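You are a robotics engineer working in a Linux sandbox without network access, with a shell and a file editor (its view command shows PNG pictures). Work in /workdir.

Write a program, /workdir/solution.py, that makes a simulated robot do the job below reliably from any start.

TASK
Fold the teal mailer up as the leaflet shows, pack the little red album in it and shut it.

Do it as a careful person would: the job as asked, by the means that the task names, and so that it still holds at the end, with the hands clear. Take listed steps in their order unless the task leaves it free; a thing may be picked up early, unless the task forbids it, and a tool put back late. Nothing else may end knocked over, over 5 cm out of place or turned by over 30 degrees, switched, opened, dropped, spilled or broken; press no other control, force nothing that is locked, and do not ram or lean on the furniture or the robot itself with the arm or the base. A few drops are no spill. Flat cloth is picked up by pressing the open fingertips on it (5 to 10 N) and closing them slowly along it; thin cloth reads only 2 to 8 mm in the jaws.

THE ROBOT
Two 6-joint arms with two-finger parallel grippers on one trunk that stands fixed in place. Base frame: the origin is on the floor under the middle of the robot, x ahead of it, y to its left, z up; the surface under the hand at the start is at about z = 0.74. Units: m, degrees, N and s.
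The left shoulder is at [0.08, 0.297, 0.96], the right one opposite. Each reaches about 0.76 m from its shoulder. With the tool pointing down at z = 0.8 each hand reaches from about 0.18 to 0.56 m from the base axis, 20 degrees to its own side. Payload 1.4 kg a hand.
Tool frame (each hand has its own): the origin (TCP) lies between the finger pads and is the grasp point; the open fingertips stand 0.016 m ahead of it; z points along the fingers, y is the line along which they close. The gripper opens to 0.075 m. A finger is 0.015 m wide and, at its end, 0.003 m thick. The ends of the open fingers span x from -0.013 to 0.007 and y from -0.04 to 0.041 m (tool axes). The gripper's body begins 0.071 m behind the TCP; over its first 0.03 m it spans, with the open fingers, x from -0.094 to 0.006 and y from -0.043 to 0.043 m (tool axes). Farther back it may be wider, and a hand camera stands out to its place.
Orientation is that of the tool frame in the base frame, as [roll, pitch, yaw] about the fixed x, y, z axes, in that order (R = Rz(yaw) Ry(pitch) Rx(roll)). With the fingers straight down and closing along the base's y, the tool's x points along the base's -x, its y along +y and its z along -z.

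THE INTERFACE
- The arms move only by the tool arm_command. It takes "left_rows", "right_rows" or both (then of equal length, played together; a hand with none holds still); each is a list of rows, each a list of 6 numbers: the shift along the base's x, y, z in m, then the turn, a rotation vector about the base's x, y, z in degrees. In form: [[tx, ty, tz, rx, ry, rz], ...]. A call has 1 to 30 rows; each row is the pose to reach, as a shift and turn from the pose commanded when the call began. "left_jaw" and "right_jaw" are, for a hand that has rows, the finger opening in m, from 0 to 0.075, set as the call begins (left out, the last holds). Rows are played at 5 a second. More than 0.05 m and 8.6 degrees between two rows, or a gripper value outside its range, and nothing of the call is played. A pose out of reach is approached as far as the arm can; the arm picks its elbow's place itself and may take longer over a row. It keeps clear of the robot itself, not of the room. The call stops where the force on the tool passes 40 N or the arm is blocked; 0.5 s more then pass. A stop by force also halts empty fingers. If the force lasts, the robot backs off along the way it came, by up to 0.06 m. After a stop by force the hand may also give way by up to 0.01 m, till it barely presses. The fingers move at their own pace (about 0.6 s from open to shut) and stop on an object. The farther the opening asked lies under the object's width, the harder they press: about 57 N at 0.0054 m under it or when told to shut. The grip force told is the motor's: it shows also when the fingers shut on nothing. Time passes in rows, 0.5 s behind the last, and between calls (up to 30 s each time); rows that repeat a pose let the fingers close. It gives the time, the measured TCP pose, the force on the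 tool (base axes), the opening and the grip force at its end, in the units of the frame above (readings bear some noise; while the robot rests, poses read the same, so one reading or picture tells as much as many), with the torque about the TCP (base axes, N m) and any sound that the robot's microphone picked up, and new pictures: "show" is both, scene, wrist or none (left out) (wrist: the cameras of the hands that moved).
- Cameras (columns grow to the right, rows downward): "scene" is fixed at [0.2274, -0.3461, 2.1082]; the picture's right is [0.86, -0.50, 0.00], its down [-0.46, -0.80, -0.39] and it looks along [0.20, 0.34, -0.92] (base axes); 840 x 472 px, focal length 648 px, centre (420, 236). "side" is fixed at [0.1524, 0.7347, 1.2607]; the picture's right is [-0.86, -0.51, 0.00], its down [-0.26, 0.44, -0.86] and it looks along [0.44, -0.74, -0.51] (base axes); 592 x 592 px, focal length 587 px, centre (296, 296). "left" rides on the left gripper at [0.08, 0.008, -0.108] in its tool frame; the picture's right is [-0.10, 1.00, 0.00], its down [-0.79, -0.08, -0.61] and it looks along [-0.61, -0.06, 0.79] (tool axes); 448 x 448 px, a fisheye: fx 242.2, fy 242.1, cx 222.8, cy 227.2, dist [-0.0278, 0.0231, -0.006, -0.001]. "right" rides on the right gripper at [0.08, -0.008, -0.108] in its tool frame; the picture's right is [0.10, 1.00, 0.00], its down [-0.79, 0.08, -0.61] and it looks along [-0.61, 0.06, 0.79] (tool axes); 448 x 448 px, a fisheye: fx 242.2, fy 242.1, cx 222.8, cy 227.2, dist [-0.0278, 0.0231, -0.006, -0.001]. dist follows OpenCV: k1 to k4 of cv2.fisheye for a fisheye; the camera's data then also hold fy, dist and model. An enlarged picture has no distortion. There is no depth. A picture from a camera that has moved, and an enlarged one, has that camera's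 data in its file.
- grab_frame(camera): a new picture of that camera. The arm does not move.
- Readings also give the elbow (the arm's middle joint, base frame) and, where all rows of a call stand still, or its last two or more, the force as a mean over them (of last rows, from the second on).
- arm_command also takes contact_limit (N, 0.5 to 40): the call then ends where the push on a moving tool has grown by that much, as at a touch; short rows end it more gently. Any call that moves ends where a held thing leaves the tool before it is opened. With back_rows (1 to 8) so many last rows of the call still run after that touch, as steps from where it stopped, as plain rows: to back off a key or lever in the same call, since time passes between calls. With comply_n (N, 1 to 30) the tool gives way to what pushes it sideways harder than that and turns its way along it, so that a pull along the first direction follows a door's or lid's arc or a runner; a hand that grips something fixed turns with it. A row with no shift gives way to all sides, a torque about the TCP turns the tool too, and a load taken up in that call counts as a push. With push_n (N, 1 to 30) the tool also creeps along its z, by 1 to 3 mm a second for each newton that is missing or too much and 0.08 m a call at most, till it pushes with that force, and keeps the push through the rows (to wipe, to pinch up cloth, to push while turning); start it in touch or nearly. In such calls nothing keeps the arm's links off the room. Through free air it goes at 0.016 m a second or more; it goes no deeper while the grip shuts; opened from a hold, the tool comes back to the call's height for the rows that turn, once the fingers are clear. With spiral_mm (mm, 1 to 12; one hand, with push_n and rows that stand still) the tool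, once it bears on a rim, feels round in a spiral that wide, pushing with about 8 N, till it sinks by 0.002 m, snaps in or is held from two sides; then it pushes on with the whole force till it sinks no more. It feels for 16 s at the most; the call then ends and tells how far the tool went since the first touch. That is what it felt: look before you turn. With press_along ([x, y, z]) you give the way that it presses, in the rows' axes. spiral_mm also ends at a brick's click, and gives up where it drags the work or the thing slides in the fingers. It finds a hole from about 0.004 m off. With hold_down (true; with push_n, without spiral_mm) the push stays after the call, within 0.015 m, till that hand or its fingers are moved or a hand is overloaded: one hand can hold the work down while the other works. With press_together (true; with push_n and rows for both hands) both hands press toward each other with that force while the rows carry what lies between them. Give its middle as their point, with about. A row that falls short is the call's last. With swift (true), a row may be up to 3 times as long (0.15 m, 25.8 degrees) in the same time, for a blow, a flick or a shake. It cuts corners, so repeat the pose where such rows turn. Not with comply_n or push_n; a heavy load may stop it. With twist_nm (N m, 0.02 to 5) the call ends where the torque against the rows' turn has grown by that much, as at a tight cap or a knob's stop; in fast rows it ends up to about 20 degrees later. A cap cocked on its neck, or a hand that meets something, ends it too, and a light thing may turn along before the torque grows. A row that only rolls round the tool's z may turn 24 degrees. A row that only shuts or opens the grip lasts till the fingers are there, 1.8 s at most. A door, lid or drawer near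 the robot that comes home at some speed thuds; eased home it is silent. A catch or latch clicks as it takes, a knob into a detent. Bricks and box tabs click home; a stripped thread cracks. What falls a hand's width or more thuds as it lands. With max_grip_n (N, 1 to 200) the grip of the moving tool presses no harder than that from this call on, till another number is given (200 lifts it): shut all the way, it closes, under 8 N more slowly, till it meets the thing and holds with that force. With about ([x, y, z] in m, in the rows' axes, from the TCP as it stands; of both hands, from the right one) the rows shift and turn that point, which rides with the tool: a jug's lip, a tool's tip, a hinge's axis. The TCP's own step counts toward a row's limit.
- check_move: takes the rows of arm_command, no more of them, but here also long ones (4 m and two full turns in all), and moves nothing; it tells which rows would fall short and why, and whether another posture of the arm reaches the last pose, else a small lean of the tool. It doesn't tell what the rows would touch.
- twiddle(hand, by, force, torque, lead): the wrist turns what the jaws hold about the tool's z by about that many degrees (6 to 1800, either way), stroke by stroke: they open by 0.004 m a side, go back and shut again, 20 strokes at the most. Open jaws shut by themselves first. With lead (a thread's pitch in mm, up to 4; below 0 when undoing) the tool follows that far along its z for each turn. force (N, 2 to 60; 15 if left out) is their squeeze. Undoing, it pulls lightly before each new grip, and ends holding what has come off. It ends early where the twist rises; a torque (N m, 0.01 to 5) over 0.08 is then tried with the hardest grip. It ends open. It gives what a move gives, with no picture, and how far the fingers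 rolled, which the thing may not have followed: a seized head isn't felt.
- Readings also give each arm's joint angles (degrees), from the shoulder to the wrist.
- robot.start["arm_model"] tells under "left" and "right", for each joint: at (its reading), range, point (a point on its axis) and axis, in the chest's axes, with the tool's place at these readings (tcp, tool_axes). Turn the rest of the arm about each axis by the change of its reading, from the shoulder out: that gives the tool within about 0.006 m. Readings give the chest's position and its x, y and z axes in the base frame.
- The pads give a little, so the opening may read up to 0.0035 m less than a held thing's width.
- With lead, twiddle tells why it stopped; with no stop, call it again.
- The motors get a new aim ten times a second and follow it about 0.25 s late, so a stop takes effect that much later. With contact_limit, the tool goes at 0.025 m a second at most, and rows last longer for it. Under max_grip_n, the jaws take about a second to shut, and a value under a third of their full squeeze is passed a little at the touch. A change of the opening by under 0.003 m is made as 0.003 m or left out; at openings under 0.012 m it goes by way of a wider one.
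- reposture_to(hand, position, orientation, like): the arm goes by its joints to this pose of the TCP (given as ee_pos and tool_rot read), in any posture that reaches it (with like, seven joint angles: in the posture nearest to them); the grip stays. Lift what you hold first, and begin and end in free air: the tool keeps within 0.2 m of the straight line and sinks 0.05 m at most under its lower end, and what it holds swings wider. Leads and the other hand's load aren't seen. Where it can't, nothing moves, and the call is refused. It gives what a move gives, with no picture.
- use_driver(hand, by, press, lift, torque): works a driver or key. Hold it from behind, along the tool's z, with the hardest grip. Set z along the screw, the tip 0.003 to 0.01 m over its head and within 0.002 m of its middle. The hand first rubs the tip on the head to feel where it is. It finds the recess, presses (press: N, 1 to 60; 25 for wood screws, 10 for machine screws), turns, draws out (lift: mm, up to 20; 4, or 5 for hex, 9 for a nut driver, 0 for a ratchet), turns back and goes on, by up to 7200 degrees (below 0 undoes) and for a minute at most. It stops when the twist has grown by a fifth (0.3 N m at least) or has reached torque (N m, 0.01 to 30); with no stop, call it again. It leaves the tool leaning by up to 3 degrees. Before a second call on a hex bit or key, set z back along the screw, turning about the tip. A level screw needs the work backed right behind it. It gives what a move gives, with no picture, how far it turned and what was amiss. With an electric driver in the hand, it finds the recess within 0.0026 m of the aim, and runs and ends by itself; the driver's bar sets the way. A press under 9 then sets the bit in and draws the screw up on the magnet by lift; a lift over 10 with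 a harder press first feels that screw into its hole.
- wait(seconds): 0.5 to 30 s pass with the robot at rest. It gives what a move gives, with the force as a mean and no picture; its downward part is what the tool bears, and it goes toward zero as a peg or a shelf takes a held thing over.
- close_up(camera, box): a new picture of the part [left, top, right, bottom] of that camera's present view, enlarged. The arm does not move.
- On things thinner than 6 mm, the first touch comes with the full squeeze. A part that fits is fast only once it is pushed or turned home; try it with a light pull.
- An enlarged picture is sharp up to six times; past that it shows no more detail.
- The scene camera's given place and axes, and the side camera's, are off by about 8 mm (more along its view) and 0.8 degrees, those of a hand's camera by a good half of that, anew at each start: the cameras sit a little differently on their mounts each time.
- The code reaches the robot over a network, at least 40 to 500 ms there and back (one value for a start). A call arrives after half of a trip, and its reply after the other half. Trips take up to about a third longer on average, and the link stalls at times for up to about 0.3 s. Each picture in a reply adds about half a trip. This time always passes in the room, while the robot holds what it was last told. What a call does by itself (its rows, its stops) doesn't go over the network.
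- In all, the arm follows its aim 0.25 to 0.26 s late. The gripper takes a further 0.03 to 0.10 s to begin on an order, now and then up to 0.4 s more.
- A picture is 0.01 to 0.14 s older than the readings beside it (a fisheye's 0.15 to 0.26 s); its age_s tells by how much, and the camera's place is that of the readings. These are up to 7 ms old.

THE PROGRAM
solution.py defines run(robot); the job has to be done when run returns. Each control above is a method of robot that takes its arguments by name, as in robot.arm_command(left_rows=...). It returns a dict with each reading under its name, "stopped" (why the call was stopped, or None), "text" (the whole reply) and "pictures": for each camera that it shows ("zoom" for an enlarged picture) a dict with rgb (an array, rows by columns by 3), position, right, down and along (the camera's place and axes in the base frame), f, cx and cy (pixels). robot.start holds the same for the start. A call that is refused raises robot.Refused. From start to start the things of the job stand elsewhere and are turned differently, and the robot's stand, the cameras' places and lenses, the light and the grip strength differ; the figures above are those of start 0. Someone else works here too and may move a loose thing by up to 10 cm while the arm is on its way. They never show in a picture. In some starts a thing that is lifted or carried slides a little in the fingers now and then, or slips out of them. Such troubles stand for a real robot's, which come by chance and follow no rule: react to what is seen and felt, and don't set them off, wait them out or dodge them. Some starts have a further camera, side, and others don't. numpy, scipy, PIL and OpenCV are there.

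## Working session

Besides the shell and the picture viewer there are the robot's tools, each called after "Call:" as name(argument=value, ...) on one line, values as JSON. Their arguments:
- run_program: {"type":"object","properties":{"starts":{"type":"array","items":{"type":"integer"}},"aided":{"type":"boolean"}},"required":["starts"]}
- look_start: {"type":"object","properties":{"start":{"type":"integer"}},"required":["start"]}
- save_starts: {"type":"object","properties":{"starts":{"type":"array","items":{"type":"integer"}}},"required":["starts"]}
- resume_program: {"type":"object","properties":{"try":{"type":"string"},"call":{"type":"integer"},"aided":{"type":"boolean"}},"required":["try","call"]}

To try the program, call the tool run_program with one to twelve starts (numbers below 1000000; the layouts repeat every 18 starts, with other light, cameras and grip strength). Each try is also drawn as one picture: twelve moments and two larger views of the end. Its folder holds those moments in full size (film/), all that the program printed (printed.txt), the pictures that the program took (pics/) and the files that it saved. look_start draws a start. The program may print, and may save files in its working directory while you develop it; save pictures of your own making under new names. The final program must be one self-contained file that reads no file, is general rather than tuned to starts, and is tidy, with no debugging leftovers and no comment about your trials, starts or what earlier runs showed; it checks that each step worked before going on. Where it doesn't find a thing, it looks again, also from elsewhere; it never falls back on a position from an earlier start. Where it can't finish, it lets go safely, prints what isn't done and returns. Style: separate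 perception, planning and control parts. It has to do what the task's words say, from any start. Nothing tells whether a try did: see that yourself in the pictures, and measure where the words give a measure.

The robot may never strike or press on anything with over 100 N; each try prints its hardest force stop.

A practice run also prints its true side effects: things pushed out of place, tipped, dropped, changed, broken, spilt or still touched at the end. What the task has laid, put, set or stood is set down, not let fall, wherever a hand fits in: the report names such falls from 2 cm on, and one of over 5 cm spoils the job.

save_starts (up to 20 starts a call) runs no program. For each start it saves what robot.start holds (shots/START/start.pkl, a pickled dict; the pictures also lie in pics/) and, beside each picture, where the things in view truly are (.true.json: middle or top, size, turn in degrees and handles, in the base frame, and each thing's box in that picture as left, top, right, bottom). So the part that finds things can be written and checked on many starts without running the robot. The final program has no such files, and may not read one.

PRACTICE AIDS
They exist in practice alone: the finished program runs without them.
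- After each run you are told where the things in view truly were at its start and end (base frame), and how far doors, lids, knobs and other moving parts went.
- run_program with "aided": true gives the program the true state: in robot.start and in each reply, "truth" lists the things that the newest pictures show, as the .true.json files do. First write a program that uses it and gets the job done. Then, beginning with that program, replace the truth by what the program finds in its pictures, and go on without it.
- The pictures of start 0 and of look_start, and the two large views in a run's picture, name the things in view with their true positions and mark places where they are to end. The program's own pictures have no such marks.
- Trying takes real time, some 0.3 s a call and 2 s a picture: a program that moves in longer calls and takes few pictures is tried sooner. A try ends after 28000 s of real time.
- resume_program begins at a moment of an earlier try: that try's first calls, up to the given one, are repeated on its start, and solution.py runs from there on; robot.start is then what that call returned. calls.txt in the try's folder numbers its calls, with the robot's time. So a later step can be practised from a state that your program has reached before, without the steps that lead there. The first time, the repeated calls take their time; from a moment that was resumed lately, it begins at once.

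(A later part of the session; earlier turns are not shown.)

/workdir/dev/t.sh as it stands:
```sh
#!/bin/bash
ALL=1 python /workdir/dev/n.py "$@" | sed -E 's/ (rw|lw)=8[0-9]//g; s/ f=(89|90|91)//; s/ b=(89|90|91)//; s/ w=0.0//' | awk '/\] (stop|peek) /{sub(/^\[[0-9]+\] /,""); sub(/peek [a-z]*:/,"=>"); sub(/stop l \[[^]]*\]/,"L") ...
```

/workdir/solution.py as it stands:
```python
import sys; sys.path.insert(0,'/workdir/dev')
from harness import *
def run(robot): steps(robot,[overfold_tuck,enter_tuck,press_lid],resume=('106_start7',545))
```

```bash
cd /workdir; cat src/h_fold.py; cat src/c_arm.py
```

```text
from g_job import *

FRONT_GRIP = Pinch("front", 46, -88, 123, -1)
WALL_GRIP = Pinch("left outer", -135, -8, 45, -1, 4.85)
BACK_CREASE = vec(0, 59, CARD / 2)


def pressing(newtons):
    return lambda hand, state: -newtons * EZ


def placed(box, x, y, yaw, **angles):
    return box.level().but(x=x, y=y, yaw=yaw, **angles)


def raised(box, angle, **angles):
    """The base raised about its back crease."""
    return box.tipped(BACK_CREASE, pitch=-angle).but(**angles)


def flap_height(box):
    return box.spot("left inner", -204.5, 0)[2]


def pry_up_flap(bench, push):
    """Lift the end of the left flap by the friction of a finger pad, while the other hand holds the base down."""
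    hands, opening = bench.hands, 40
    bench.travel("left", at(bench.box, (-216, 0, 30), tool(12, 0, -90), pad(opening)), jaw=opening, settle=True)
    bench.confirm()
    bench.hold_down("right", vec(-30, 0, CARD), tool(40, 190, 280), 13)
    box = bench.look().level()

    def finger(x, z, inward=0, down=0):
        return at(box, (x, 0, z), tool(12, 0, -90), pad(opening), (inward, 0, -down))

    hands["left"].contact = pad(opening)
    hands.go("left", finger(-216, 15))
    hands.settle("left")
    hands.go("left", [finger(-214, 0), finger(-214, 0, 0, 9)], step=10)
    z = bench.fingertip("left", pad(opening))[2]
    hands.go("left", finger(-204, z, push, 9), step=4)
    hands.go("left", [finger(-204, z, push, 1), finger(-204, z + 4, push)], rows=11)
    x = bench.fingertip("left", pad(opening))[0]
    hands.go("left", [finger(x + 58 * (1 - cos(a)), z + 60 * sin(a), push * cos(a), push * sin(a)) for a in (15, 30, 45, 55, 65)],
             step=4, hold=6)
    hands.go("left", [finger(x + 33, z + 58), finger(x + 20, z + 66), finger(-235, 60)], step=10)
    hands["left"].contact = TIP
    bench.box = box.but({"left top": 15})


def pinch_flap(bench):
    """Get a finger under the left flap and take it by its faces."""
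    hands = bench.hands
    for push in (6, 6, 7, 7, 8, 8):
        if flap_height(bench.box) < 14:
            pry_up_flap(bench, push)
            hands.go("left", at(bench.box, (-230, 0, 40), tool(52, 0, -90), pad(40)), swing=8)
            bench.look(left_top=12)
            note('   flap', flap_height(bench.box))
    require(flap_height(bench.box) >= 14, "the side flap did not come up")
    box, R = bench.box.level(), tool(52, 0, -90)
    hands.go("left", [at(box, (x, 0, z), R, pad(40)) for x, z in ((-222, 25), (-214, 5), (-200, 5), (-178, 6))], step=10)
    hands.go("left", at(box, (-173, 0, 18), R, pad(3)), 0, rows=3, hold=4)
    require(hands["left"].opening > 1.2, "the side flap was missed")


def take_front_wall(bench):
    """Lift the blank by its left flap, so that the right hand can take the front wall in the air."""
    hands = bench.hands
    pinch_flap(bench)
    box = bench.box.level()
    bench.lift_off("right", 30)
    R = turn(40 * EX) @ tool(35, 180, 0)
    grasp = drawn_back(at(box, (35, -78, 72), R), 7)
    hands.go("right", [at(box, (120, -60, 110), tool(40, 150, 0)), drawn_back(grasp, 50)], 70)
    hands.go("left", at(box, (-172, 0, 96), turn(-20 * EX) @ tool(55, 0, -90)), step=12)
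    bench.box = box.but(z=TABLE + 45, pitch=-12, roll=8, lid=3, back=5)
    bench.look(x=10, y=10, z=15, yaw=5, pitch=8, roll=8, left_top=10, left_outer=10, back=8, lid=8, right_outer=8)
    hands.go("right", grasp, step=12)
    bench.close_on({"right": FRONT_GRIP})
    bench.release("left", 40)
    bench.box = box.but(front=55)
    bench.carry([bench.box], pressing(2))
    bench.look(x=12, y=12, yaw=6, left_top=8, front=6)
    grips()


def hold_front_wall(bench):
    """Take the front wall again if the right hand has lost it."""
    if "right" in bench.grips:
        return

    def grasp(back):
        box = bench.box.level()
        steep = FRONT_GRIP.pose(box.but(front=max(70, box["front"])))
        return above_table(drawn_back(FRONT_GRIP.pose(box), back)._replace(R=steep.R), 50)

    bench.travel("right", grasp(55), jaw=50, settle=True)
    bench.confirm()
    bench.hands.go("right", grasp(0), step=10)
    bench.close_on({"right": FRONT_GRIP})
    bench.carry([bench.box.level().but(front=max(60, bench.box["front"]))], pressing(2))
    bench.look(x=10, y=10, yaw=6, front=6)


def crease_back_wall(bench):
    """Raise the base against the back wall that is held down, so that the lid stands off the table afterwards."""
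    box = placed(bench.box, 372, 40, -85)
    bench.carry([box, raised(box, 25, front=28, back=25)])
    bench.look(x=8, y=8, z=5, yaw=4, pitch=6, back=6)
    flat = bench.box.tipped(BACK_CREASE, pitch=0, roll=0).level().but(back=0)
    R = flat.axes @ tool(30, -35, 175)
    bench.hold_down("left", bench.box.own(flat.origin + flat.axes @ vec(-75, 88, CARD)), bench.box.axes.T @ R, 13)
    bench.carry([raised(flat, angle, front=front, back=angle) for angle, front in ((50, 28), (70, 25), (78, 22))], hold=20)
    bench.carry([raised(flat, angle, front=front, back=angle) for angle, front in ((60, 25), (42, 28))], hold=0)
    bench.lift_off("left", 80)
    bench.carry([raised(flat, angle, front=front, back=35) for angle, front in ((20, 35), (0, 50))])
    bench.rest("left")
    bench.look(x=8, y=8, yaw=4, back=12, lid=4)
    require(bench.box["back"] > 20, "the back wall's crease did not give")


def fold_front_wall(bench):
    bench.carry([bench.box.level().but(front=75), placed(bench.box, 360, 50, -100, front=90)], pressing(2))
    box = bench.look(x=8, y=8, yaw=4, front=5).level()
    bench.hold_down("left", vec(-65, 10, CARD), tool(35, 0, -90), 12)
    bench.carry([box.but(front=angle) for angle in (110, 128, 142)], pressing(2))
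    bench.hands.wait(15)
    bench.carry([box.but(front=angle) for angle in (130, 105, 78)], hold=0)
    bench.lift_off("left", 80)
    bench.carry(bench.toward(placed(bench.box, 350, 30, -55, front=76)))
    bench.look(x=10, y=10, yaw=5, pitch=3, back=8, front=5)
    grips()


def fold_back_wall(bench):
    """Take the lid by its left wing and bend the back wall far over, raising the base to meet it."""
    hands, grip = bench.hands, Pinch("left wing", -103, 181, -35, -1)
    bench.travel("left", drawn_back(grip.pose(bench.box), 60), jaw=70)
    bench.look(back=4, lid=4)
    hands.go("left", grip.pose(bench.box), step=12)
    hands.settle("left")
    bench.close_on({"left": grip})
    bench.look(back=4, lid=4)
    grips()
    box = placed(bench.box, 350, 30, -80, front=76, back=90, lid=0).but({"left wing": 0})

    def forces(hand, state):
        share = state["pitch"] / -43
        if hand == "right":
            return share * vec(0, 3.5, 3.3)
        return turn(state["back"] * EX) @ vec(0, -3, np.interp(state["back"], (40, 90, 158), (0, 1.2, 5.5)))

    over = [raised(box, 43 * t, front=76 - 38 * t, back=90 + 68 * t, lid=-4 * t) for t in (0.25, 0.5, 0.75, 1)]
    bench.carry(bench.toward(box) + over, forces)
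    say('over','left'); say('over','right'); peek('back over')
    hands.wait(20)
    bench.carry([raised(box, 43 * t, front=80 - 42 * t, back=94 + 62 * t) for t in (0.75, 0.5, 0.25, 0)])
    bench.release("left", 70)
    bench.box = bench.box.but(back=85)
    bench.carry([placed(bench.box, 370, 30, -85, front=82)], pressing(5))
    bench.look(x=8, y=8, yaw=4, back=10, lid=6, front=5)
    require(bench.box["back"] > 65, "the back wall did not stay up")


def fold_ear(bench, hand, wall, end):
    """Push an ear round, well past square, with the closed fingertips."""
    hands, ear, k, s = bench.hands, f"{hand} {wall} ear", SIDE[hand], 1 if wall == "back" else -1
    box = bench.box
    if box[ear] > 65:
        return

    def finger(angle, radius=38, up=0, push=0):
        round_by = 0.3 * np.clip(angle, 0, 140)
        R = hand_tool(hand, 50, 180 - round_by, 270 - round_by) if wall == "back" else hand_tool(hand, 50, 180, 0)
        point = box.but({ear: angle}).spot(ear, k * (90 + radius), s * 84)
        return at(box, point + up * EZ, R, force=push * vec(-k * sin(angle), -s * cos(angle), 0))

    bench.travel(hand, finger(-25, 80, 30), jaw=0, settle=True)
    box = bench.look()
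    hands.go(hand, [finger(-25, 72, 5), finger(-30, 47)], hold=0)
    hands.go(hand, [finger(angle, push=1.5 * angle / end) for angle in np.linspace(0, end, 8)], step=12)
    hands.wait(10)
    hands.go(hand, [finger(100), finger(65), finger(50, 60, 10), finger(40, 90, 40)], step=15)
    bench.box = box.but({ear: 75})
    bench.look(**{ear: 20, "back": 10})
    require(bench.box[ear] > 55, f"the {ear} did not stay in")


def fold_left_ears(bench):
    fold_ear(bench, "left", "front", 128)
    fold_ear(bench, "left", "back", 148)


def right_back_wall(bench, hand):
    """Push the sagging lid upright from behind its wing."""
    for attempt in range(3):
        if bench.box["back"] > 78:
            return
        box, k, R = bench.box, SIDE[hand], hand_tool(hand, 55, 180, 270)
        _, y, z = box.spot(f"{hand} wing", k * 108, 170)
        bench.travel(hand, at(box, (k * 165, y + 30, z - 10), R), jaw=0)
        bench.hands.go(hand, at(box, (k * 106, y + 30, z - 10), R), hold=0)
        bench.hands.go(hand, at(box, (k * 106, 54 - 6 * attempt, 108), R, force=-EY), step=10, hold=10)
        peek('nudged')
        bench.hands.go(hand, [at(box, (k * x, 110, 105), R) for x in (106, 170)], step=12)
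        bench.box = box.but(back=78)
        bench.look(back=12)


def over_side(hand, box, out, z, lean, opening=0, force=(0, 0), y=-12):
    """Jaws across a side wall; out and z place the end of the inner finger."""
    k, R = SIDE[hand], turn(20 * EX) @ hand_tool(hand, lean, 180, -90)
    return at(box, (k * out, y, z), R, pad(-np.sign(k * R[0, 1]) * opening), (k * force[0], 0, force[1]))


def side_creases(hand):
    return [f"{hand} {name}" for name in ("outer", "top", "inner", "front ear", "back ear")]


def raise_side_wall(bench, hand):
    """Tip the mailer so that the side flap leaves the table, get the fingers under it, and stand it up."""
    hands, k = bench.hands, SIDE[hand]
    outer, top, inner, *ears = side_creases(hand)
    box = bench.box.level()

    def raising(*angles):
        return [over_side(hand, box, 93 + 85 * cos(a), 1.5 + 85 * sin(a), 50) for a in angles]

    bench.travel(hand, over_side(hand, box, 232, 45, 50), jaw=0)
    bench.carry([box.tipped(vec(-k * 93, 0, 0), roll=-k * 9)])
    hands.go(hand, [over_side(hand, box, 230, 10, 50), over_side(hand, box, 172, 14, 50)] + raising(20), step=12, hold=0)
    bench.carry([box.but(front=88)], pressing(4), hold=0)
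    hands.go(hand, raising(35), step=12)
    bench.box = bench.box.but({outer: 23, top: box[top] + 12, inner: 6})
    box = bench.look(**{outer: 10, top: 10}).level()
    require(box[outer] > 12, "the finger did not get under the side flap")
    hands.go(hand, raising(55, 75, 88), step=12)
    bench.box = box.but({outer: 76, **dict.fromkeys(ears, 88)})
    bench.look(**{outer: 8, top: 8})


def roll_inner_wall(bench, hand):
    """Roll the inner wall down over the ears, squeeze it against them and draw it down until its tabs click."""
    hands, box = bench.hands, bench.box.level()

    def finger(*place, **more):
        return over_side(hand, box, *place, **more)

    hands.go(hand, finger(92, 82, 45, 30), 30, rows=2)
    hands.go(hand, finger(90, 84, 45, 52), 52, rows=2)
    hands.go(hand, [finger(64, 79, 42, 52, (-1, -1)), finger(52, 56, 25, 52, (-1, -2))], step=8)
    peek('over')
    hands.go(hand, finger(55, 38, 15, 45, (0, -2)), 45, step=8)
    peek('mid')
    hands.go(hand, [finger(55, 20, 0, 42, (0, -1)), finger(55, 15, -3, 42)], 42, step=8, hold=3)
    say('down', hand); peek('down')
    hands.heard = ""
    hands.go(hand, finger(88, 17, -3), 0, rows=3, hold=6)
    say('squeeze', hand); peek('squeeze')
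    for grip, push in ((15, 14), (22, 20), (30, 27)):
        if "click" not in hands.heard:
            hands.go(hand, finger(90, 16, -13, force=(0, -push)), 0, swing=4, hold=4, max_grip_n=grip)
            say('lever', hand); peek('lever')
    hands.go(hand, finger(90, 17, -6), hold=0)
    hands.go(hand, finger(90, 18, -3), 35, hold=3, max_grip_n=200)
    hands.go(hand, finger(90, 72, 0), hold=0)
    require("click" in hands.heard, f"the {hand} wall's tabs did not click home")
    bench.box = box.but(dict.fromkeys(side_creases(hand), 90), front=89, back=88)
    bench.locked.update(side_creases(hand))


def seat_side_wall(bench, hand):
    """Press the inner edge of the wall's top down with the fingertips."""
    hands = bench.hands
    hands.grip({hand: 0})
    box = bench.look().level()
    for out in (83, 86, 89):
        hands.go(hand, over_side(hand, box, out, 65, 0), hold=1)
        hands.settle(hand)
        hands.go(hand, [over_side(hand, box, out, 57, 0, force=(0, -push)) for push in (0, 12)], step=8)
        say('seat', hand); peek('seat')
        hands.go(hand, over_side(hand, box, out, 57, 0), hold=0)
    bench.lift_off(hand, 20)
    bench.look()


def fold_side_wall(bench, hand):
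    if f"{hand} outer" not in bench.locked:
        right_back_wall(bench, hand)
        raise_side_wall(bench, hand)
        mark('raise')
        roll_inner_wall(bench, hand)
        seat_side_wall(bench, hand)


def fold_left_wall(bench):
    fold_side_wall(bench, "left")


def hold_left_wall(bench):
    """Hand the mailer over to the left hand, unless that holds it already."""
    if "left" in bench.grips:
        return
    if "right" in bench.grips:
        bench.carry([placed(bench.box, 390, 30, -85)], pressing(2))
    bench.travel("left", shifted(WALL_GRIP.pose(bench.box), 50 * EZ), jaw=40, settle=True)
    bench.hands.go("left", WALL_GRIP.pose(bench.confirm()), step=12)
    bench.close_on({"left": WALL_GRIP}, (6, 12))
    if "right" in bench.grips:
        bench.release("right", 30, 65)
    bench.carry(bench.toward(placed(bench.box, 390, 30, -85)), pressing(2))
    bench.carry([bench.box], pressing(8))
    bench.look(x=8, y=8, yaw=4)


def fold_right_ears(bench):
    fold_ear(bench, "right", "front", 122)
    fold_ear(bench, "right", "back", 135)


def fold_right_wall(bench):
    fold_side_wall(bench, "right")
from a_math import *

HANDS = ("left", "right")
SIDE = {"left": -1, "right": 1}
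OTHER = {"left": "right", "right": "left"}
SHOULDER = {"left": vec(60, 300, 960), "right": vec(60, -300, 960)}
LIMITS = np.array([[-140, 140], [-88, 118], [22, 175], [-88, 88], [-88, 88], [-118, 118.0]])
UPPER_ARM, FOREARM, WRIST, ELBOW_BEND = 264.0, 252.2, 74.1, 13.76
WRIST_TO_TCP = vec(44, 0, 166.2)
TIP = vec(-2, 0, 15.5)
BACKLASH = vec(0.17, 0.1, 0.1, 0.1, 0.1, 0.1)

Pose = namedtuple("Pose", "p R force", defaults=[ZERO])


def joints(hand, pose):
    """Azimuth, shoulder, elbow, wrist pitch, wrist yaw and roll. Too far a pose gives an elbow beyond its limit."""
    wrist = pose.p - pose.R @ WRIST_TO_TCP - SHOULDER[hand]
    heading = azimuth(wrist)
    R = turn(-EZ * heading) @ pose.R
    pitch = np.degrees(np.arctan2(R[0, 2], R[2, 2])) % 360
    out, up = np.hypot(*wrist[:2]) - 20 - WRIST * sin(pitch), wrist[2] - WRIST * cos(pitch)
    c = (out ** 2 + up ** 2 - UPPER_ARM ** 2 - FOREARM ** 2) / (2 * UPPER_ARM * FOREARM)
    elbow = np.degrees(np.arccos(max(c, -1)) if c < 1 else 1 - c)
    bend = max(elbow, LIMITS[2, 0] - ELBOW_BEND)
    shoulder = azimuth((up, out)) - azimuth((UPPER_ARM + FOREARM * cos(bend), FOREARM * sin(bend)))
    x = vec(cos(pitch), 0, -sin(pitch))
    return vec(heading, shoulder, elbow + ELBOW_BEND, pitch - shoulder - bend - ELBOW_BEND,
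               np.degrees(np.arcsin(np.clip(R[1, 2], -1, 1))), azimuth((R[:, 0] @ x, R[:, 0] @ cross(R[:, 2], x))))


def linkage(hand, q):
    """The tool's pose, and a point and the axis of each joint."""
    pitch = q[1] + q[2] + q[3]
    links = [vec(sin(a), 0, cos(a)) for a in (q[1], q[1] + q[2] - ELBOW_BEND, pitch)]
    points = np.cumsum([ZERO, 20 * EX, UPPER_ARM * links[0], FOREARM * links[1], WRIST * links[2], ZERO], 0)
    z, x0 = links[2] * cos(q[4]) + EY * sin(q[4]), vec(cos(pitch), 0, -sin(pitch))
    x = x0 * cos(q[5]) + cross(z, x0) * sin(q[5])
    A = turn(EZ * q[0])
    R, points = A @ np.array([x, cross(z, x), z]).T, points @ A.T + SHOULDER[hand]
    return Pose(points[4] + R @ WRIST_TO_TCP, R), points, np.array([EZ, EY, EY, EY, -x0, z]) @ A.T


def margin(hand, pose):
    """Degrees from the nearest joint limit."""
    q = joints(hand, pose)
    return min((q - LIMITS[:, 0]).min(), (LIMITS[:, 1] - q).min())


class ArmErrors:
    """How an arm differs from its readings: joint zeros, shift and tilt of its foot, seat of its camera."""

    USUAL = vec(0, 1, 0, 0, 0, 0, 0, 0, 0, 0, -1, 0, 0, 0, 0, 0, 0)
    SPREAD = vec(0.6, 0.8, 0.5, 2, 2, 2, 8, 5, 5, 0.4, 0.4, 5, 5, 5, 0.5, 0.5, 0.5)

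    def __init__(self, hand, values=np.zeros(17)):
        self.hand, self.zeros, self.shift, self.seat = hand, values[:6], values[6:9], values[11:]
        self.tilt = turn([*values[9:11], 0])

    def true_pose(self, reading, travel):
        """travel holds the sign of each joint's last motion."""
        p, R, _ = linkage(self.hand, joints(self.hand, reading) + self.zeros - BACKLASH * travel)[0]
        return Pose(self.tilt @ (p - SHOULDER[self.hand]) + SHOULDER[self.hand] + self.shift, self.tilt @ R)

    def read_joints(self, pose):
        p = self.tilt.T @ (pose.p - self.shift - SHOULDER[self.hand]) + SHOULDER[self.hand]
        return joints(self.hand, Pose(p, self.tilt.T @ pose.R)) - self.zeros

    def true_camera(self, position, axes, reading, travel):
        true = self.true_pose(reading, travel)
        R = true.R @ reading.R.T
        return true.p + R @ (position - reading.p + axes @ self.seat[:3]), R @ axes @ turn(self.seat[3:])


def block(near, far, step):
    """Points on the frustum between two rectangles, each given as x0, x1, y0, y1, z."""
    points, layers = [], np.linspace(near, far, int(abs(near[4] - far[4]) / step) + 2)
    for x0, x1, y0, y1, z in layers:
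        for x in np.linspace(x0, x1, int((x1 - x0) / step) + 2):
            points += [(x, y, z) for y in np.linspace(y0, y1, int((y1 - y0) / step) + 2)
                       if x in (x0, x1) or y in (y0, y1) or z in (near[4], far[4])]
    return np.array(points)


def tube(a, b, radius, step=16):
    around = np.linspace(0, 360, max(3, int(6.3 * radius / step)), endpoint=False)
    ring = np.c_[cos(around), sin(around), 0 * around] @ frame(b - a, vec(3, 5, 8)).T * radius
    return np.vstack([(np.linspace(a, b, int(norm(b - a) / step) + 2)[:, None] + ring).reshape(-1, 3), a, b])


FINGER = np.vstack([block((-8, 5, 0, 2.5, 16), (-35, 6, 0, 11, -20), 8), block((-35, 6, 0, 11, -20), (-60, 6, 0, 26, -48), 14),
                    block((-60, 6, 0, 26, -48), (-94, 6, 0, 26, -58), 16), block((-94, 6, 0, 26, -58), (-94, 6, 0, 26, -75), 18)])
PALM = np.vstack([block((-94, 6, -43, 43, -71), (-94, 6, -43, 43, -95), 16), tube(vec(-44, 0, -90), vec(-44, 0, -195), 30),
                  block((70, 98, -20, 20, -100), (70, 98, -20, 20, -130), 15), tube(vec(-15, 0, -140), vec(80, 0, -120), 7),
                  block((-95, -70, -12, 12, -95), (-95, -70, -12, 12, -125), 15)])


def hand_points(pose, opening):
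    finger = FINGER + EY * opening / 2
    return np.vstack([finger, finger * [1, -1, 1], PALM]) @ pose.R.T + pose.p


def wrist_points(hand, pose):
    _, points, axes = linkage(hand, joints(hand, pose))
    return np.vstack([tube(points[4] + 20 * axes[4], points[4] + 85 * axes[4], 32),
                      tube(points[3] + 40 * axes[4], points[4] + 40 * axes[4], 35),
                      tube(points[3] - 35 * axes[3], points[3] + 35 * axes[3], 35), tube(points[2], points[3], 35, 25)])


def trunk_gap(points):
    """Least distance to the plate that carries the arms."""
    outside = np.maximum(np.maximum(vec(-100, -390, 850) - points, points - vec(135, 390, 895)), 0)
    return np.linalg.norm(outside, axis=1).min()
```

```bash
cd /workdir; cat dev/harness.py dev/f.py dev/u.sh dev/n.py dev/t4.py; ls runs | tail -8; ls runs/101_start11 | head -30; python dev/f.py 101
```

```text
"""dev wrapper: notes, truth comparison, overlays, state save/resume"""
import sys,pickle,time,os,traceback,copy; sys.path.insert(0,'/workdir/src')
import g_job,f_control,e_plan,d_see,h_fold,i_shut,j_run
from j_run import *
np.set_printoptions(precision=1,suppress=True,linewidth=200)
LOG=open('notes.txt','a')
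def note(*a): print(*a,file=LOG,flush=True)
ab=lambda k:''.join(w[0] for w in k.split())
TRUE={'front wall':'front','back wall':'back','lid':'lid','tuck flap':'tuck'}
for s in ('left','right'): TRUE.update({f'{s} front ear':f'{s} front ear',f'{s} back ear':f'{s} back ear',f'{s} lid wing':f'{s} wing',f'{s} outer wall':f'{s} outer',f'{s} wall top':f'{s} top',f'{s} inner wall':f'{s} inner'})
class Proxy:
    def __init__(s,robot,side=True):
        s.robot=robot; s.n=0; s.truth={}; s.Refused=robot.Refused; s.start=dict(robot.start); s.last=robot.start; s.take(robot.start)
        if not side: s.start['pictures']={k:v for k,v in s.start['pictures'].items() if k!='side'}
    def take(s,r):
        if 'left_ee_pos' in r: s.last=r
        for t in r.get('truth') or []: s.truth[t['name'].replace('teal mailer ','')]=dict(t,n=s.n)
    def __getattr__(s,name):
        def call(**k):
            s.n+=1; r=getattr(s.robot,name)(**k); s.take(r)
            extra=[l[:150] for l in r['text'].split('\n') if l and not any(l.startswith(x) for x in ('time','left_','right_','chest','left joints allow','right joints allow','stops so far'))] if name=='arm_command' else []
            if extra: note('   !',s.n,extra)
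            return r
        return call
G={}
def draw(view,m,size=400):
    im=np.ascontiguousarray(view.data['rgb'][...,::-1]).copy(); st=m.stacked(); P=rim_points(st); px=view.project(P); vis=unhidden(st,rim_points(st,out=1.0),view.position)
    for p,v in zip(px,vis):
        if v and np.abs(p).max()<5000: cv2.circle(im,(int(p[0]*8),int(p[1]*8)),7,(255,0,255),-1,cv2.LINE_AA,3)
    H,W=im.shape[:2]
    if W>H: c=int(np.clip(np.median(px[:,0]),H//2,W-H//2)); im=im[:,c-H//2:c+H//2]
    return cv2.resize(im,(size,size),interpolation=cv2.INTER_AREA)
def compare(box,since):
    R=G['robot']; T=R.truth; out=[]; m=T.get('teal mailer')
    if m and m['n']>=since:
        off=G.get('off',np.zeros(3)); p=turn(EZ*off[2])@(np.array([*m['centre'][:2],0])*1000-G.get('c0',ZERO))+G.get('c0',ZERO)+[*off[:2],0]
        out.append(f"dxy={(box.origin-p)[:2].round().astype(int)} dyaw={box['yaw']-m['yaw']-off[2]:.0f} tilt={m['tilt']}")
    for k,v in T.items():
        if k in TRUE and v['n']>=since and (abs(v['now'])>4 or abs(box[TRUE[k]])>4) and not (TRUE[k] in G['bench'].locked and abs(v['now']-90)<3):
            e=box[TRUE[k]]-v['now']; out.append(f"{ab(TRUE[k])}={v['now']:.0f}"+(f"({e:+.0f})" if abs(e)>=2.5 else ''))
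    return ' '.join(out)
def seen(views,fit,spread):
    R=G['robot']; m=fit.box; box=G['bench'].box
    note(f"  [{R.n}] look {m.origin[:2].round().astype(int)} {m['yaw']:.0f} z{m['z']-TABLE:.0f} p{m['pitch']:.0f} r{m['roll']:.0f} n{fit.agreeing} b{100*bare_share(views,m):.0f} |",compare(m,R.n-len(views)+1) if R.truth else ' '.join(f"{ab(k)}={m[k]:.0f}" for k in HINGES if abs(m[k])>4 and k not in G['bench'].locked))
    cv2.imwrite(f'look_{R.n:04d}.jpg',np.hstack([draw(v,m) for v in views]))
    pickle.dump(([({k:(cv2.imencode('.png',x)[1] if k=='rgb' else x) for k,x in v.data.items()},v.position,v.axes) for v in views],dict(box),spread,dict(m),{k:v for k,v in R.truth.items() if v['n']>R.n-len(views)},G.get('off'),G.get('c0')),open(f'look_{R.n:04d}.pkl','wb'))
def say(tag,hand,tip=TIP):
    b=G['bench']; a=b.hands[hand]; p=a.pose; r=G['robot'].last
    note(f"  [{G['robot'].n}] {tag} {hand[0]} {b.box.own(p.p+p.R@tip).round().astype(int)} e={((p.p-a.aim.p)@b.box.axes).round().astype(int)} F={(np.array(r[hand+'_contact_force'])@b.box.axes).round().astype(int)} w={a.opening:.1f}")
def way_logged(hand,*a,**k):
    t=time.time(); way,cost=e_plan.plan_way(hand,*a,**k)
    if cost>3: note(f'    [{G["robot"].n}] travel {hand} cost {cost:.1f}')
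    return way,cost
def album_logged(views,*a,**k):
    A=d_see.find_album(views,*a,**k); t=G['robot'].truth.get('little red album')
    note(f'  [{G["robot"].n}] album',A and (A.centre.round(),round(A.yaw)),(A.centre[:2]-np.array(t['centre'][:2])*1000-G.get('off',ZERO)[:2],round(wrap(A.yaw-t['yaw'],180))) if A and t else '')
    pickle.dump(([({k:(cv2.imencode('.png',x)[1] if k=='rgb' else x) for k,x in v.data.items()},v.position,v.axes) for v in views],a,t,G.get('off')),open(f'album_{G["robot"].n:04d}.pkl','wb')); return A
def solve_logged(S,box):
    out=d_see.solve_arm_errors(S,box); pickle.dump((S,dict(box)),open('sightings.pkl','wb')); t=G['robot'].truth.get('teal mailer')
    if t: G['c0']=np.array([*t['centre'][:2],0])*1000; G['off']=np.r_[out[1].origin[:2]-G['c0'][:2],out[1]['yaw']-t['yaw']]
    note('  calib',[len(v) for v in S.values()],f'misfit {out[2]:.2f}','off',G.get('off')); return out
g_job.seen=seen; g_job.plan_way=way_logged; g_job.find_album=i_shut.find_album=album_logged; g_job.solve_arm_errors=solve_logged; g_job.say=say; g_job.note=note
def save(name):
    b=G['bench']; R=G['robot']
    if G.get('saved')==R.n: return
    G['saved']=R.n
    st=dict(n=R.n,arms=b.hands.arms,offsets=b.eyes.offsets,fixed={k:v.data for k,v in b.eyes.fixed.items()},bench={k:v for k,v in vars(b).items() if k not in('hands','eyes')},G={k:G[k] for k in('off','c0') if k in G})
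    pickle.dump(st,open(f'state_{R.n}.pkl','wb')); note(f'=== {name} done at call {R.n}')
def peek(tag):
    b=G['bench']; R=G['robot']; n=R.n; b.eyes.enlarged('scene',b.box.cloud()); T=R.truth; m=T.get('teal mailer')
    note(f'  [{R.n}] peek {tag}:',f"tilt={m['tilt']}" if m and m['tilt']>1 else '',*[f"{ab(TRUE[k])}={v['now']:.0f}" for k,v in T.items() if k in TRUE and v['n']>n and abs(v['now'])>4 and not (TRUE[k] in b.locked and abs(v['now']-90)<3)])
def grips(): note('   grips',*[f'{h[0]}:{g.x:.0f},{g.y:.0f},{g.heading:.0f}' for h,g in G['bench'].grips.items()])
for M in (g_job,h_fold,i_shut,j_run): M.mark=save; M.say=say; M.note=note; M.peek=peek; M.grips=grips
def begin(robot,resume=None,side=True):
    R=G['robot']=Proxy(robot,side)
    if resume:
        st=pickle.load(open(f'/workdir/runs/{resume[0]}/state_{resume[1]}.pkl','rb')); R.n=st['n']; G.update(st['G'])
        b=Bench.__new__(Bench); b.hands=Hands.__new__(Hands); b.hands.robot=R; b.hands.heard=''; b.hands.arms=st['arms']
        b.eyes=Eyes.__new__(Eyes); b.eyes.robot=R; b.eyes.hands=b.hands; b.eyes.offsets=st['offsets']; b.eyes.fixed={k:View(v) for k,v in st['fixed'].items() if side or k=='scene'}; vars(b).update(st['bench'])
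    else: b=Bench(R)
    G['bench']=b; return b
def steps(robot,names,resume=None,side=True):
    b=begin(robot,resume,side)
    for f in names:
        try: f(b)
        except Setback as e: note('SETBACK',f.__name__,e,'at call',G['robot'].n); return
        except Exception: note(traceback.format_exc()[-900:]); return
        save(f.__name__)
def stages(robot,first=0,last=99,resume=None,side=True,extra=()):
    b=begin(robot,resume,side)
    for _,*S in list(extra)+STAGES[first:last]:
        try: carry_out(b,S)
        except Setback as e: note('GAVE UP',e,'at call',G['robot'].n); break
        except Exception: note(traceback.format_exc()[-900:]); return
    if last>=len(STAGES):
        for h in HANDS:
            with suppress(Setback): b.withdraw(h)
#!/usr/bin/env python3
"""f.py [run] : one line per start with setbacks, shortfalls and end state"""
import sys,glob,re,os
a=sys.argv[1:]; run=a[0] if a and a[0]!='-' else sorted(os.listdir('/workdir/runs'))[-1][:3]
for d in sorted(glob.glob(f'/workdir/runs/{run}_*'),key=lambda d:int(d.split('start')[-1])):
    L=open(d+'/notes.txt').read().split('\n'); n=0; out=[]
    for l in L:
        if m:=re.search(r'\[(\d+)\]|at call (\d+)|! (\d+)',l): n=int(m[1] or m[2] or m[3])
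        if l.startswith(('SETBACK','GAVE')) or 'Error' in l: out.append(f'   {n} '+l.replace('SETBACK ','').split(';')[0][:130])
        elif '   !' in l and 'heard: click' not in l and not ('held thing' in l and 'astride' in ''.join(L[L.index(l)-2:L.index(l)+3])): out.append(f'   {n} ! '+re.sub(r'out of reach, approached as far as the arm can|the arm |\(the readings.*','',l.split("[",1)[1][1:]).split(';')[0][:110])
    looks=[l for l in L if '] look' in l]; done=[l.split()[1] for l in L if l.startswith('===')]
    print('##',d.split('_')[-1],done[-1] if done else '',n,looks[-1].split('|')[1][:110] if looks else ''); print(*out,sep='\n',end='\n' if out else '')
#!/bin/bash
W=200 bash /workdir/dev/t.sh "$@" | sed -E 's/ (lt|li|rt|ri)=[0-9]+(\([+-][0-9]+\))?//g; s/astride //; s/ w=[0-9.]+ \|/ |/' | awk '/^want/{printf "\n%s ",$0; j=1; next} j{printf "%s",$0; j=0; next} NF{printf "\n%s",$0} END{print ""}' | cut -c1-170
#!/usr/bin/env python3
"""n.py [run] [from-step] : compact notes; only looks that are off, and the last of each step"""
import sys,glob,re,os
a=sys.argv[1:]; run=a[0] if a and a[0]!='-' else sorted(os.listdir('/workdir/runs'))[-1][:3]; frm=a[1] if len(a)>1 else None; ALL=os.environ.get('ALL'); only=os.environ.get('S')
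for d in sorted(glob.glob(f'/workdir/runs/{run}_*')):
    if only and d.split('start')[-1] not in only.split(','): continue
    print('##',d.split('_')[-1]); L=open(d+'/notes.txt').read().replace('array','').replace('np.float64','').split('\n')[:-1]
    if frm:
        k=[i for i,l in enumerate(L) if l.startswith('=== '+frm)]
        L=L[k[0]+1:] if k else (L if not any('calib' in l for l in L) else L[-3:])
    for i,l in enumerate(L):
        nxt=L[i+1] if i+1<len(L) else '==='
        if '] look' in l:
            errs=[abs(int(x)) for x in re.findall(r'\(([+-]\d+)\)',re.sub(r' [lr][ti]=\S+','',l))]; m=re.search(r'dxy=\[\s*(-?\d+)\s+(-?\d+)\]',l)
            bad=max(errs,default=0)>=6 or (m and max(abs(int(m[1])),abs(int(m[2])))>=3)
            if not(ALL or bad or nxt.startswith(('===','SETB'))): continue
            l=re.sub(r'dxy=\[\s*-?[01]\s+-?[01]\] ?','',l); l=re.sub(r'dyaw=-?[01] ','',l); l=re.sub(r' [zpr]-?[01](?= )','',l); l=re.sub(r'tilt=[01] ?','',l); l=re.sub(r' [lr][fb]e=-?\d(?= |$)','',l); l=l.replace(' look','')
        if l.startswith('==='): l=l.replace(' done at call','')
        if os.environ.get('V') and re.search(os.environ['V'],l): continue
        print(re.sub(r'\[ +','[',re.sub(r' +',' ',l)).strip()[:int(os.environ.get('W',170))])
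import sys; sys.path.insert(0,'/workdir/src')
from i_shut import *
import itertools
np.set_printoptions(precision=0,suppress=True,linewidth=200)
def led(hand,pose,contact=TIP):
    q=joints(hand,pose); _,pts,ax=linkage(hand,q)
    give=np.cross(ax,pose.p+pose.R@contact-pts)@pose.force/STIFFNESS
    return linkage(hand,q+give)[0]
def body(hand,pose,o): return np.vstack([hand_points(pose,o),wrist_points(hand,pose)])
def rights(box,xh):
    edge=vec(-20,0,0); out=[]
    def wedge(lid,tuck,slope,along_lid=0,across=0,up=0):
        point=tuck_point(lid,tuck,46.3); force=along_lid*unit(LID_CREASE-point)+across*along(lid+tuck+90)
        return at(box,point+up*along(90-slope),tool(37-slope,90,-90),edge,force)
    for s in ((53,0,45,0,0,25),(88,0,55,3.3,3),(87,20,48,4,4.5),(86,45,35,3,4.5),(84,62,22,2,5)): out.append((wedge(*s),20,edge))
    k=1 if xh==0 else -1
    for lid,tuck,lean,o,push in ((72,35,17,75,5.5),(56,100,24,75,4.3),(59,146,38,31,0)):
        point=tuck_point(lid,tuck,46.3); out.append((at(box,point,turn(lean*EX)@tool(0,0,xh),pad(k*o)-9*EZ,push*unit(LID_CREASE-point)),o,TIP))
    out.append((at(box,tuck_point(75,110,22),turn(26*EX)@tool(0,0,xh),pad(k*38),2.2*along(275)+1.8*along(165)),38,TIP))
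    for lid in (60,75,90): out.append((at(box,LID_CREASE+95*along(lid),turn(np.interp(lid,(30,70),(-15,10))*EX)@tool(0,0,xh)),0,TIP))
    return out
for (x,y,yaw),xh in (((420,25,-40),180),((410,35,-35),180),((410,35,-35),0)):
    box=flat_mailer(x,y,yaw); Rs=rights(box,xh)
    RB=[cKDTree(body('right',led('right',p,c),o)) for p,o,c in Rs]
    print((x,y,yaw),xh,'R margins',np.array([min(margin('right',p),margin('right',led('right',p,c))) for p,o,c in Rs]),'trunk',round(min(trunk_gap(hand_points(p,o)) for p,o,c in Rs)))
    res=[]; cloud=cKDTree(box.but(front=90,back=90,lid=45,**{n:90 for n in HINGES if ' ' in n}).cloud())
    for lean,tw,xx in itertools.product((45,55,62),range(-100,1,15),range(-180,180,30)):
        R=tool(lean,tw,xx); p0=at(box,(0,65,47),R)
        if margin('left',p0)<5: continue
        Hp=hand_points(p0,0)
        if Hp[:,2].min()<TABLE+14 or cloud.query(Hp[np.linalg.norm(Hp-p0.p,axis=1)>30])[0].min()<8: continue
        Ls=[led('left',at(box,(0,65,47),R,force=(0,-f,-.35*f))) for f in [.7*max(0,p.force@box.axes[:,1]) for p,o,c in Rs]]
        gaps=np.array([t.query(body('left',L,0))[0].min() for t,L in zip(RB,Ls)])
        res.append((min(gaps[:9]),lean,tw,xx,min(margin('left',L) for L in Ls),norm(Ls[4].p+Ls[4].R@TIP-p0.p-p0.R@TIP),gaps))
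    for r in sorted(res,key=lambda r:-min(r[0],90)+r[5])[:3]: print('    ',np.array(r[:6]),r[6])

b=flat_mailer(462,0,-90).but({'left wing':92,'right wing':92},back=90,lid=38)
L=body('left',WING_GRIPS['left'].pose(b),0)
for x,h in ((50,-112),(50,-100),(55,-100),(55,-95)):
    g=Pinch("tuck",x,256.7,h,1); e=flat_mailer(410,35,-35).but(back=90,lid=52,tuck=-5)
    print(x,h,[round(cKDTree(L).query(body('right',drawn_back(g.pose(b),d),50))[0].min()) for d in (0,45)],joints('right',g.pose(e)),margin('right',drawn_back(g.pose(e),50)))
101_start4
101_start7
102_start12
103_start12
104_start1
105_start7
106_start7
107_start7
album_0067.pkl
album_0070.pkl
album_0076.pkl
album_0092.pkl
calls.txt
film
film.png
look_0066.jpg
look_0066.pkl
look_0082.jpg
look_0082.pkl
look_0091.jpg
look_0091.pkl
look_0100.jpg
look_0100.pkl
look_0106.jpg
look_0106.pkl
look_0120.jpg
look_0120.pkl
look_0125.jpg
look_0125.pkl
look_0131.jpg
look_0131.pkl
look_0143.jpg
look_0143.pkl
look_0152.jpg
look_0152.pkl
look_0161.jpg
look_0161.pkl
look_0166.jpg
## start1 recover 633  dxy=[0 1] dyaw=-0 tilt=0 lw=88 b=90 lt=85(+5) l=75 li=94(-4) f=90 rw=88
   517 ! right hand : row 1 (row 1: would meet the other arm
   524 ! stopped in row 5 (right hand): was blocked
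   530 bend_tuck the tuck flap's crease did not give
   553 ! stopped in row 3 (left hand): was blocked (hand on something outside)
   565 bend_tuck the tuck flap's crease did not give
   585 ! left hand : row 1 (row 1: would meet the other arm
   592 ! stopped in row 5 (right hand): was blocked (hand on something outside)
   598 bend_tuck the tuck flap's crease did not give
   621 ! stopped in row 3 (left hand): was blocked (hand on something outside)
   633 bend_tuck the tuck flap's crease did not give
   633 GAVE UP the tuck flap's crease did not give at call 633
## start4 recover 653  dxy=[-185   49] dyaw=-106 tilt=96
   551 overfold_tuck the tuck flap did not stay folded
   599 ! right hand : row 16 (row 16: would meet the other arm
   601 ! right hand : row 17 (row 17: would meet the other arm
   603 ! right hand : row 22 (row 22: would meet the other arm
   603 enter_tuck the right hand found no way
   632 overfold_tuck the mailer was moved
   645 ! heard: thud, thud']
   653 overfold_tuck the mailer was not seen
   653 GAVE UP the mailer was not seen at call 653
## start7 bend_tuck 679  dxy=[ 1 -1] dyaw=0 tilt=0 f=91 lt=83(+7) li=96(-6) b=90 lw=85 l=38 rw=85(+4) t=45
   539 ! stopped in row 3 (left hand): was blocked (hand on something outside)
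   551 bend_tuck the tuck flap's crease did not give
   572 ! right hand : row 2 (row 2: would meet the other arm
   585 bend_tuck the tuck flap's crease did not give
   608 ! stopped in row 2 (left hand): was blocked (hand on something outside)
   620 bend_tuck the tuck flap's crease did not give
   679 overfold_tuck the tuck flap did not stay folded
   679 GAVE UP the tuck flap did not stay folded at call 679
## start10 recover 641  dxy=[1 0] dyaw=-1 tilt=0 b=90 lt=86(+4) f=91 l=74 lw=88 rw=88 t=5
   521 ! left hand : row 2 (row 2: would meet the other arm
   534 bend_tuck the tuck flap's crease did not give
   557 ! right hand : row 2 (row 2: would meet the other arm
   570 bend_tuck the tuck flap's crease did not give
   592 ! left hand : row 2 (row 2: would meet the other arm
   605 bend_tuck the tuck flap's crease did not give
   628 ! right hand : row 2 (row 2: would meet the other arm
   641 bend_tuck the tuck flap's crease did not give
   641 GAVE UP the tuck flap's crease did not give at call 641
## start11 raise 385  dxy=[-1  0] dyaw=-0 tilt=0 lo=90 lt=78(-66) lfe=90 li=101(-95) lbe=90 f=88 b=88
   282 fold_left_wall the left hand fell short
   316 ! left hand : row 3 (row 3: would meet the other arm
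   316 fold_left_wall the left hand fell short
   350 ! left hand : row 3 (row 3: would meet the other arm
   350 fold_left_wall the left hand fell short
   384 ! left hand : row 3 (row 3: would meet the other arm
   384 fold_left_wall the left hand fell short
   385 GAVE UP the left hand fell short at call 385
## start13 recover 158  dxy=[0 0] dyaw=0 tilt=0
   88 ! left hand : row 6 (row 6: would meet the robot's body
   88 lay_out the left hand fell short
   111 ! left hand : row 6 (row 6: would meet the robot's body
   111 lay_out the left hand fell short
   134 ! left hand : row 6 (row 6: would meet the robot's body
   134 lay_out the left hand fell short
   157 ! left hand : row 6 (row 6: would meet the robot's body
   157 lay_out the left hand fell short
   158 GAVE UP the left hand fell short at call 158
```

```bash
cd /workdir; grep -n "" runs/101_start11/notes.txt | sed -n '/fold_left_ears/,+22p' | cut -c1-220; grep -n "" runs/101_start13/notes.txt | head -14 | cut -c1-220; sed -n 278,284p runs/101_start11/calls.txt | cut -c1-200; sed -n 86,90p runs/101_start13/calls.txt | cut -c1-200; cat dev/dry.py
```

```text
42:=== fold_left_ears done at call 248
43:  [252] peek nudged: tilt=5 lt=21 lfe=88 lbe=92 f=88 b=92
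44:  [257] look [368  31] -85 z1 p-0 r-0 n831 b3 | dxy=[-1  1] dyaw=0 tilt=0 lt=21 lfe=88 lbe=92 f=83 b=83
45:  [266] look [374  33] -85 z2 p2 r-0 n726 b4 | dxy=[-1  1] dyaw=-1 tilt=1 lo=20 lt=34 lfe=88 li=6 lbe=92 f=88 b=82
46:  [271] look [374  32] -85 z1 p0 r-0 n666 b9 | dxy=[-1  0] dyaw=-1 tilt=0 lo=73 lt=34 lfe=88 li=6 lbe=92(-4) f=87 b=82
47:=== raise done at call 271
48:  [275] peek over:  lo=90 lt=74 lfe=92 li=13 lbe=92 f=87 b=83
49:  [277] peek mid:  lo=90 lt=89 lfe=91 li=23 lbe=92 f=87 b=84
50:  [278] down l [-75  -6  22] e=[1 7 6] F=[-3 -1  3] w=41.8
51:  [279] peek down:  lo=90 lt=97 lfe=90 li=40 lbe=90 f=87 b=86
52:  [280] squeeze l [-89  -7  24] e=[-1  5  7] F=[-2  1  2] w=8.8
53:  [281] peek squeeze:  lo=90 lt=69 lfe=90 li=111 lbe=90 f=87 b=86
54:   ! 282 ['left hand out of reach, approached as far as the arm can: row 5 (row 5: the arm would meet the other arm; short by 0.005 m and 1.0 degrees)', 'heard: click, click']
55:SETBACK fold_left_wall the left hand fell short
56:  [291] look [363  28] -83 z4 p4 r0 n497 b3 | dxy=[-1  1] dyaw=-0 tilt=5 lo=90 lt=80(-66) lfe=90(-11) li=99(-93) f=87 b=88
57:=== recover done at call 291
58:  [300] look [366  29] -84 z1 p0 r0 n550 b10 | dxy=[-1  1] dyaw=-0 tilt=0 lo=90(-51) lt=80(-54) lfe=90(-12) li=99(-93) lbe=90(-11) f=88 b=88
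59:  [305] look [365  28] -84 z0 p1 r-0 n567 b9 | dxy=[-1  0] dyaw=-1 tilt=0 lo=90 lt=80(-66) lfe=90 li=99(-93) lbe=90 f=88 b=88
60:=== raise done at call 305
61:  [309] peek over:  lo=90 lt=80 lfe=90 li=99 lbe=90 f=88 b=88
62:  [311] peek mid:  lo=90 lt=80 lfe=90 li=99 lbe=90 f=88 b=88
63:  [312] down l [-77 -15  13] e=[-1 -3 -4] F=[-2 -1  0] w=42.0
64:  [313] peek down:  lo=90 lt=80 lfe=90 li=99 lbe=90 f=88 b=88
1:  calib [13, 13] misfit 0.60 off [-2.7  1.1  0.4]
2:=== calibrate done at call 64
3:  [68] look [358 215] -78 z-0 p0 r-0 n653 b2 | dxy=[0 0] dyaw=-0 tilt=0
4:  [69] album (array([ 496., -177.,  751.]), -77) (array([ 1.7, -1.6]), 1)
5:  [75] album (array([ 496., -175.,  751.]), -78) (array([2.1, 1. ]), 0)
6:  [81] album (array([ 612., -178.,  751.]), -80) (array([1. , 2.6]), 2)
7:  [87] look [359 215] -78 z-0 p0 r0 n952 b2 | dxy=[0 0] dyaw=0 tilt=0
8:   ! 88 ["left hand out of reach, approached as far as the arm can: row 6 (row 6: the arm would meet the robot's body; short by 0.006 m and 1.0 degrees)"]
9:SETBACK lay_out the left hand fell short
10:  [99] look [358 215] -78 z-0 p0 r0 n926 b2 | dxy=[0 0] dyaw=0 tilt=0
11:=== recover done at call 99
12:  [103] look [358 215] -78 z-0 p0 r0 n634 b2 | dxy=[0 0] dyaw=-0 tilt=0
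13:  [104] album (array([ 613., -180.,  751.]), -81) (array([1.3, 1.3]), 1)
14:  [110] look [358 215] -78 z-0 p0 r0 n1009 b2 | dxy=[0 0] dyaw=0 tilt=0
278 585.2 s arm_command
279 585.6 s close_up
280 588.5 s arm_command
281 588.8 s close_up
282 590.9 s arm_command
283 592.0 s reposture_to
284 593.9 s arm_command
86 150.9 s grab_frame
87 151.0 s grab_frame
88 153.4 s arm_command
89 154.3 s reposture_to
90 155.9 s arm_command
#!/usr/bin/env python3
"""dry.py START : runs solution.py against a fake robot that draws the bench's own belief"""
import sys,os,pickle,json,glob,shutil
shutil.rmtree('/tmp/dry',ignore_errors=True); os.makedirs('/tmp/dry'); os.chdir('/tmp/dry')
sys.path.insert(0,'/workdir'); sys.path.insert(0,'/workdir/dev')
import harness; from harness import *
st=sys.argv[1]
class Fake:
    class Refused(Exception): pass
    def __init__(s):
        s.start=pickle.load(open(f'/workdir/shots/{st}/start.pkl','rb')); s.r={k:v for k,v in s.start.items() if k!='pictures'}
        T={t['name']:t for f in glob.glob(f'/workdir/shots/{st}/pics/*.true.json') for t in json.load(open(f))['things']}; m=T['teal mailer']; a=T['little red album']
        s.box=flat_mailer(m['centre'][0]*1000,m['centre'][1]*1000,m['yaw']); s.album=Album(np.array(a['centre'])*1000,a['yaw']); s.mount={}
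        for h in HANDS: A=Arm(h,s.start); v=View(s.start['pictures'][h]); s.mount[h]=(A.reading.R.T@(v.position-A.reading.p),A.reading.R.T@v.axes)
    def rep(s,**k):
        b=G['bench']; r=dict(s.r,stopped=None,text='',heard='click, click',**k)
        for h in HANDS:
            a=b.hands[h]; p,R,_=linkage(h,np.clip(a.errors.read_joints(G.get('aims',{}).get(h,a.aim))+BACKLASH*a.travel,*LIMITS.T))[0]
            r[h+'_ee_pos']=list(p/1000); r[h+'_tool_rot']=list(Rotation.from_matrix(R).as_euler('xyz',degrees=True)); r[h+'_grip_width']=max(a.jaw,s.width(h))/1000
        return r
    def width(s,h):
        b=G['bench']; p=G.get('aims',{}).get(h,b.hands[h].aim).p
        if h=='right' and b.hands[h].jaw==0 and (getattr(s,'held',0) or b.album and norm(p-b.album.centre)<22 and abs(p[2]-b.album.centre[2])<17):
            s.held=1; s.album=Album(p-11*EZ,azimuth(b.hands[h].aim.R[:,1])); return 56
        if h=='right': s.held=0
        if b.box is None: return 0
        for k,(R,t) in b.box.frames().items():
            q=(p-t)@R
            if abs(q[2]-1.5)<6 and panel_at(q)==list(PANELS).index(k): return 9 if k.endswith(('outer','inner')) and b.box[k.split()[0]+' top']>60 else 2.2
        return 2.2
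    def picture(s,cam,box=None):
        b=G['bench']; d=dict(b.eyes.fixed[cam].data if cam in b.eyes.fixed else s.start['pictures'][cam]); H,W=d['rgb'].shape[:2]
        if box: k=min(W/(box[2]-box[0]),H/(box[3]-box[1])); d.update(f=d['f']*k,cx=(d['cx']-box[0])*k,cy=(d['cy']-box[1])*k)
        if cam in HANDS:
            a=b.hands[cam]; A=a.reading.R@s.mount[cam][1]; d.update(position=(a.reading.p+a.reading.R@s.mount[cam][0])/1000,right=A[:,0],down=A[:,1],along=A[:,2])
        v=View(d)
        if cam in HANDS: v.position,v.axes=a.errors.true_camera(v.position,v.axes,a.reading,a.travel)
        else: v.move(b.eyes.offsets[cam])
        im=np.zeros((H,W,3),'u1')+np.array([210,155,100],'u1'); stk=(b.box or s.box).stacked()
        im[painted(by_panel(v.project(rim_points(stk))),(H,W))>0]=(60,150,140)
        im[painted([cv2.convexHull(v.project(album_corners(b.album or s.album)).astype('f4'))[:,0]],(H,W))>0]=(150,50,45)
        d['rgb']=im; return d
    def grab_frame(s,camera): return s.rep(pictures={camera:s.picture(camera)})
    def close_up(s,camera,box): return s.rep(pictures={'zoom':s.picture(camera,box)})
    def __getattr__(s,n): return lambda **k:s.rep()
play=Hands.play
def checked(self,aims,jaws,options):
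    b=G['bench']; worst=[99]*4; n=max(map(len,aims.values())); near={}
    for i in sorted(set(list(range(0,n,3))+[n-1])):
        P={}
        for h in HANDS:
            w=aims[h][i] if h in aims else self[h].aim; P[h]=hand_points(w,jaws.get(h,self[h].jaw)); L=(P[h]-w.p)@w.R
            worst[1]=min(worst[1],trunk_gap(P[h])); worst[2]=min(worst[2],margin(h,w)); worst[3]=min(worst[3],P[h][L[:,2]<-15][:,2].min()-TABLE)
            if i==n-1 and b.box is not None and h in aims:
                for k,(R,t) in b.box.frames().items():
                    q=(P[h][L[:,2]<-25]-t)@R; q=q[panel_at(q)==list(PANELS).index(k)]
                    if len(q) and np.abs(q[:,2]-1.5).min()<6: near[h[0]+':'+ab(k)]=round(np.abs(q[:,2]-1.5).min())
            if b.box is not None and (dw:=cKDTree(b.box.cloud()).query(wrist_points(h,w))[0].min())<15: near[h[0]+':wrist']=round(dw)
            P[h]=np.vstack([P[h],wrist_points(h,w)])
        worst[0]=min(worst[0],cKDTree(P['left']).query(P['right'])[0].min())
    out=[f'{t} {v:.0f}' for t,v,lim in zip(('hands','trunk','joint','table'),worst,(30,28,4,6)) if v<lim]
    if out or near: print(f'call {G["robot"].n+1}:',*out,near or '',[f.name+':'+str(f.lineno) for f in traceback.extract_stack() if f.filename.split('/')[-1][:2] in ('h_','i_','so')][-1])
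    G['aims']={h:w[-1] for h,w in aims.items()}; play(self,aims,jaws,options); G['aims']={}
Hands.play=checked
import solution
t=time.time(); solution.run(Fake()); print('calls',G['robot'].n,f'{time.time()-t:.0f}s'); os.system("grep -v ' look \\|\\] album' notes.txt | tail -%s"%(sys.argv[2] if len(sys.argv)>2 else 20))
```

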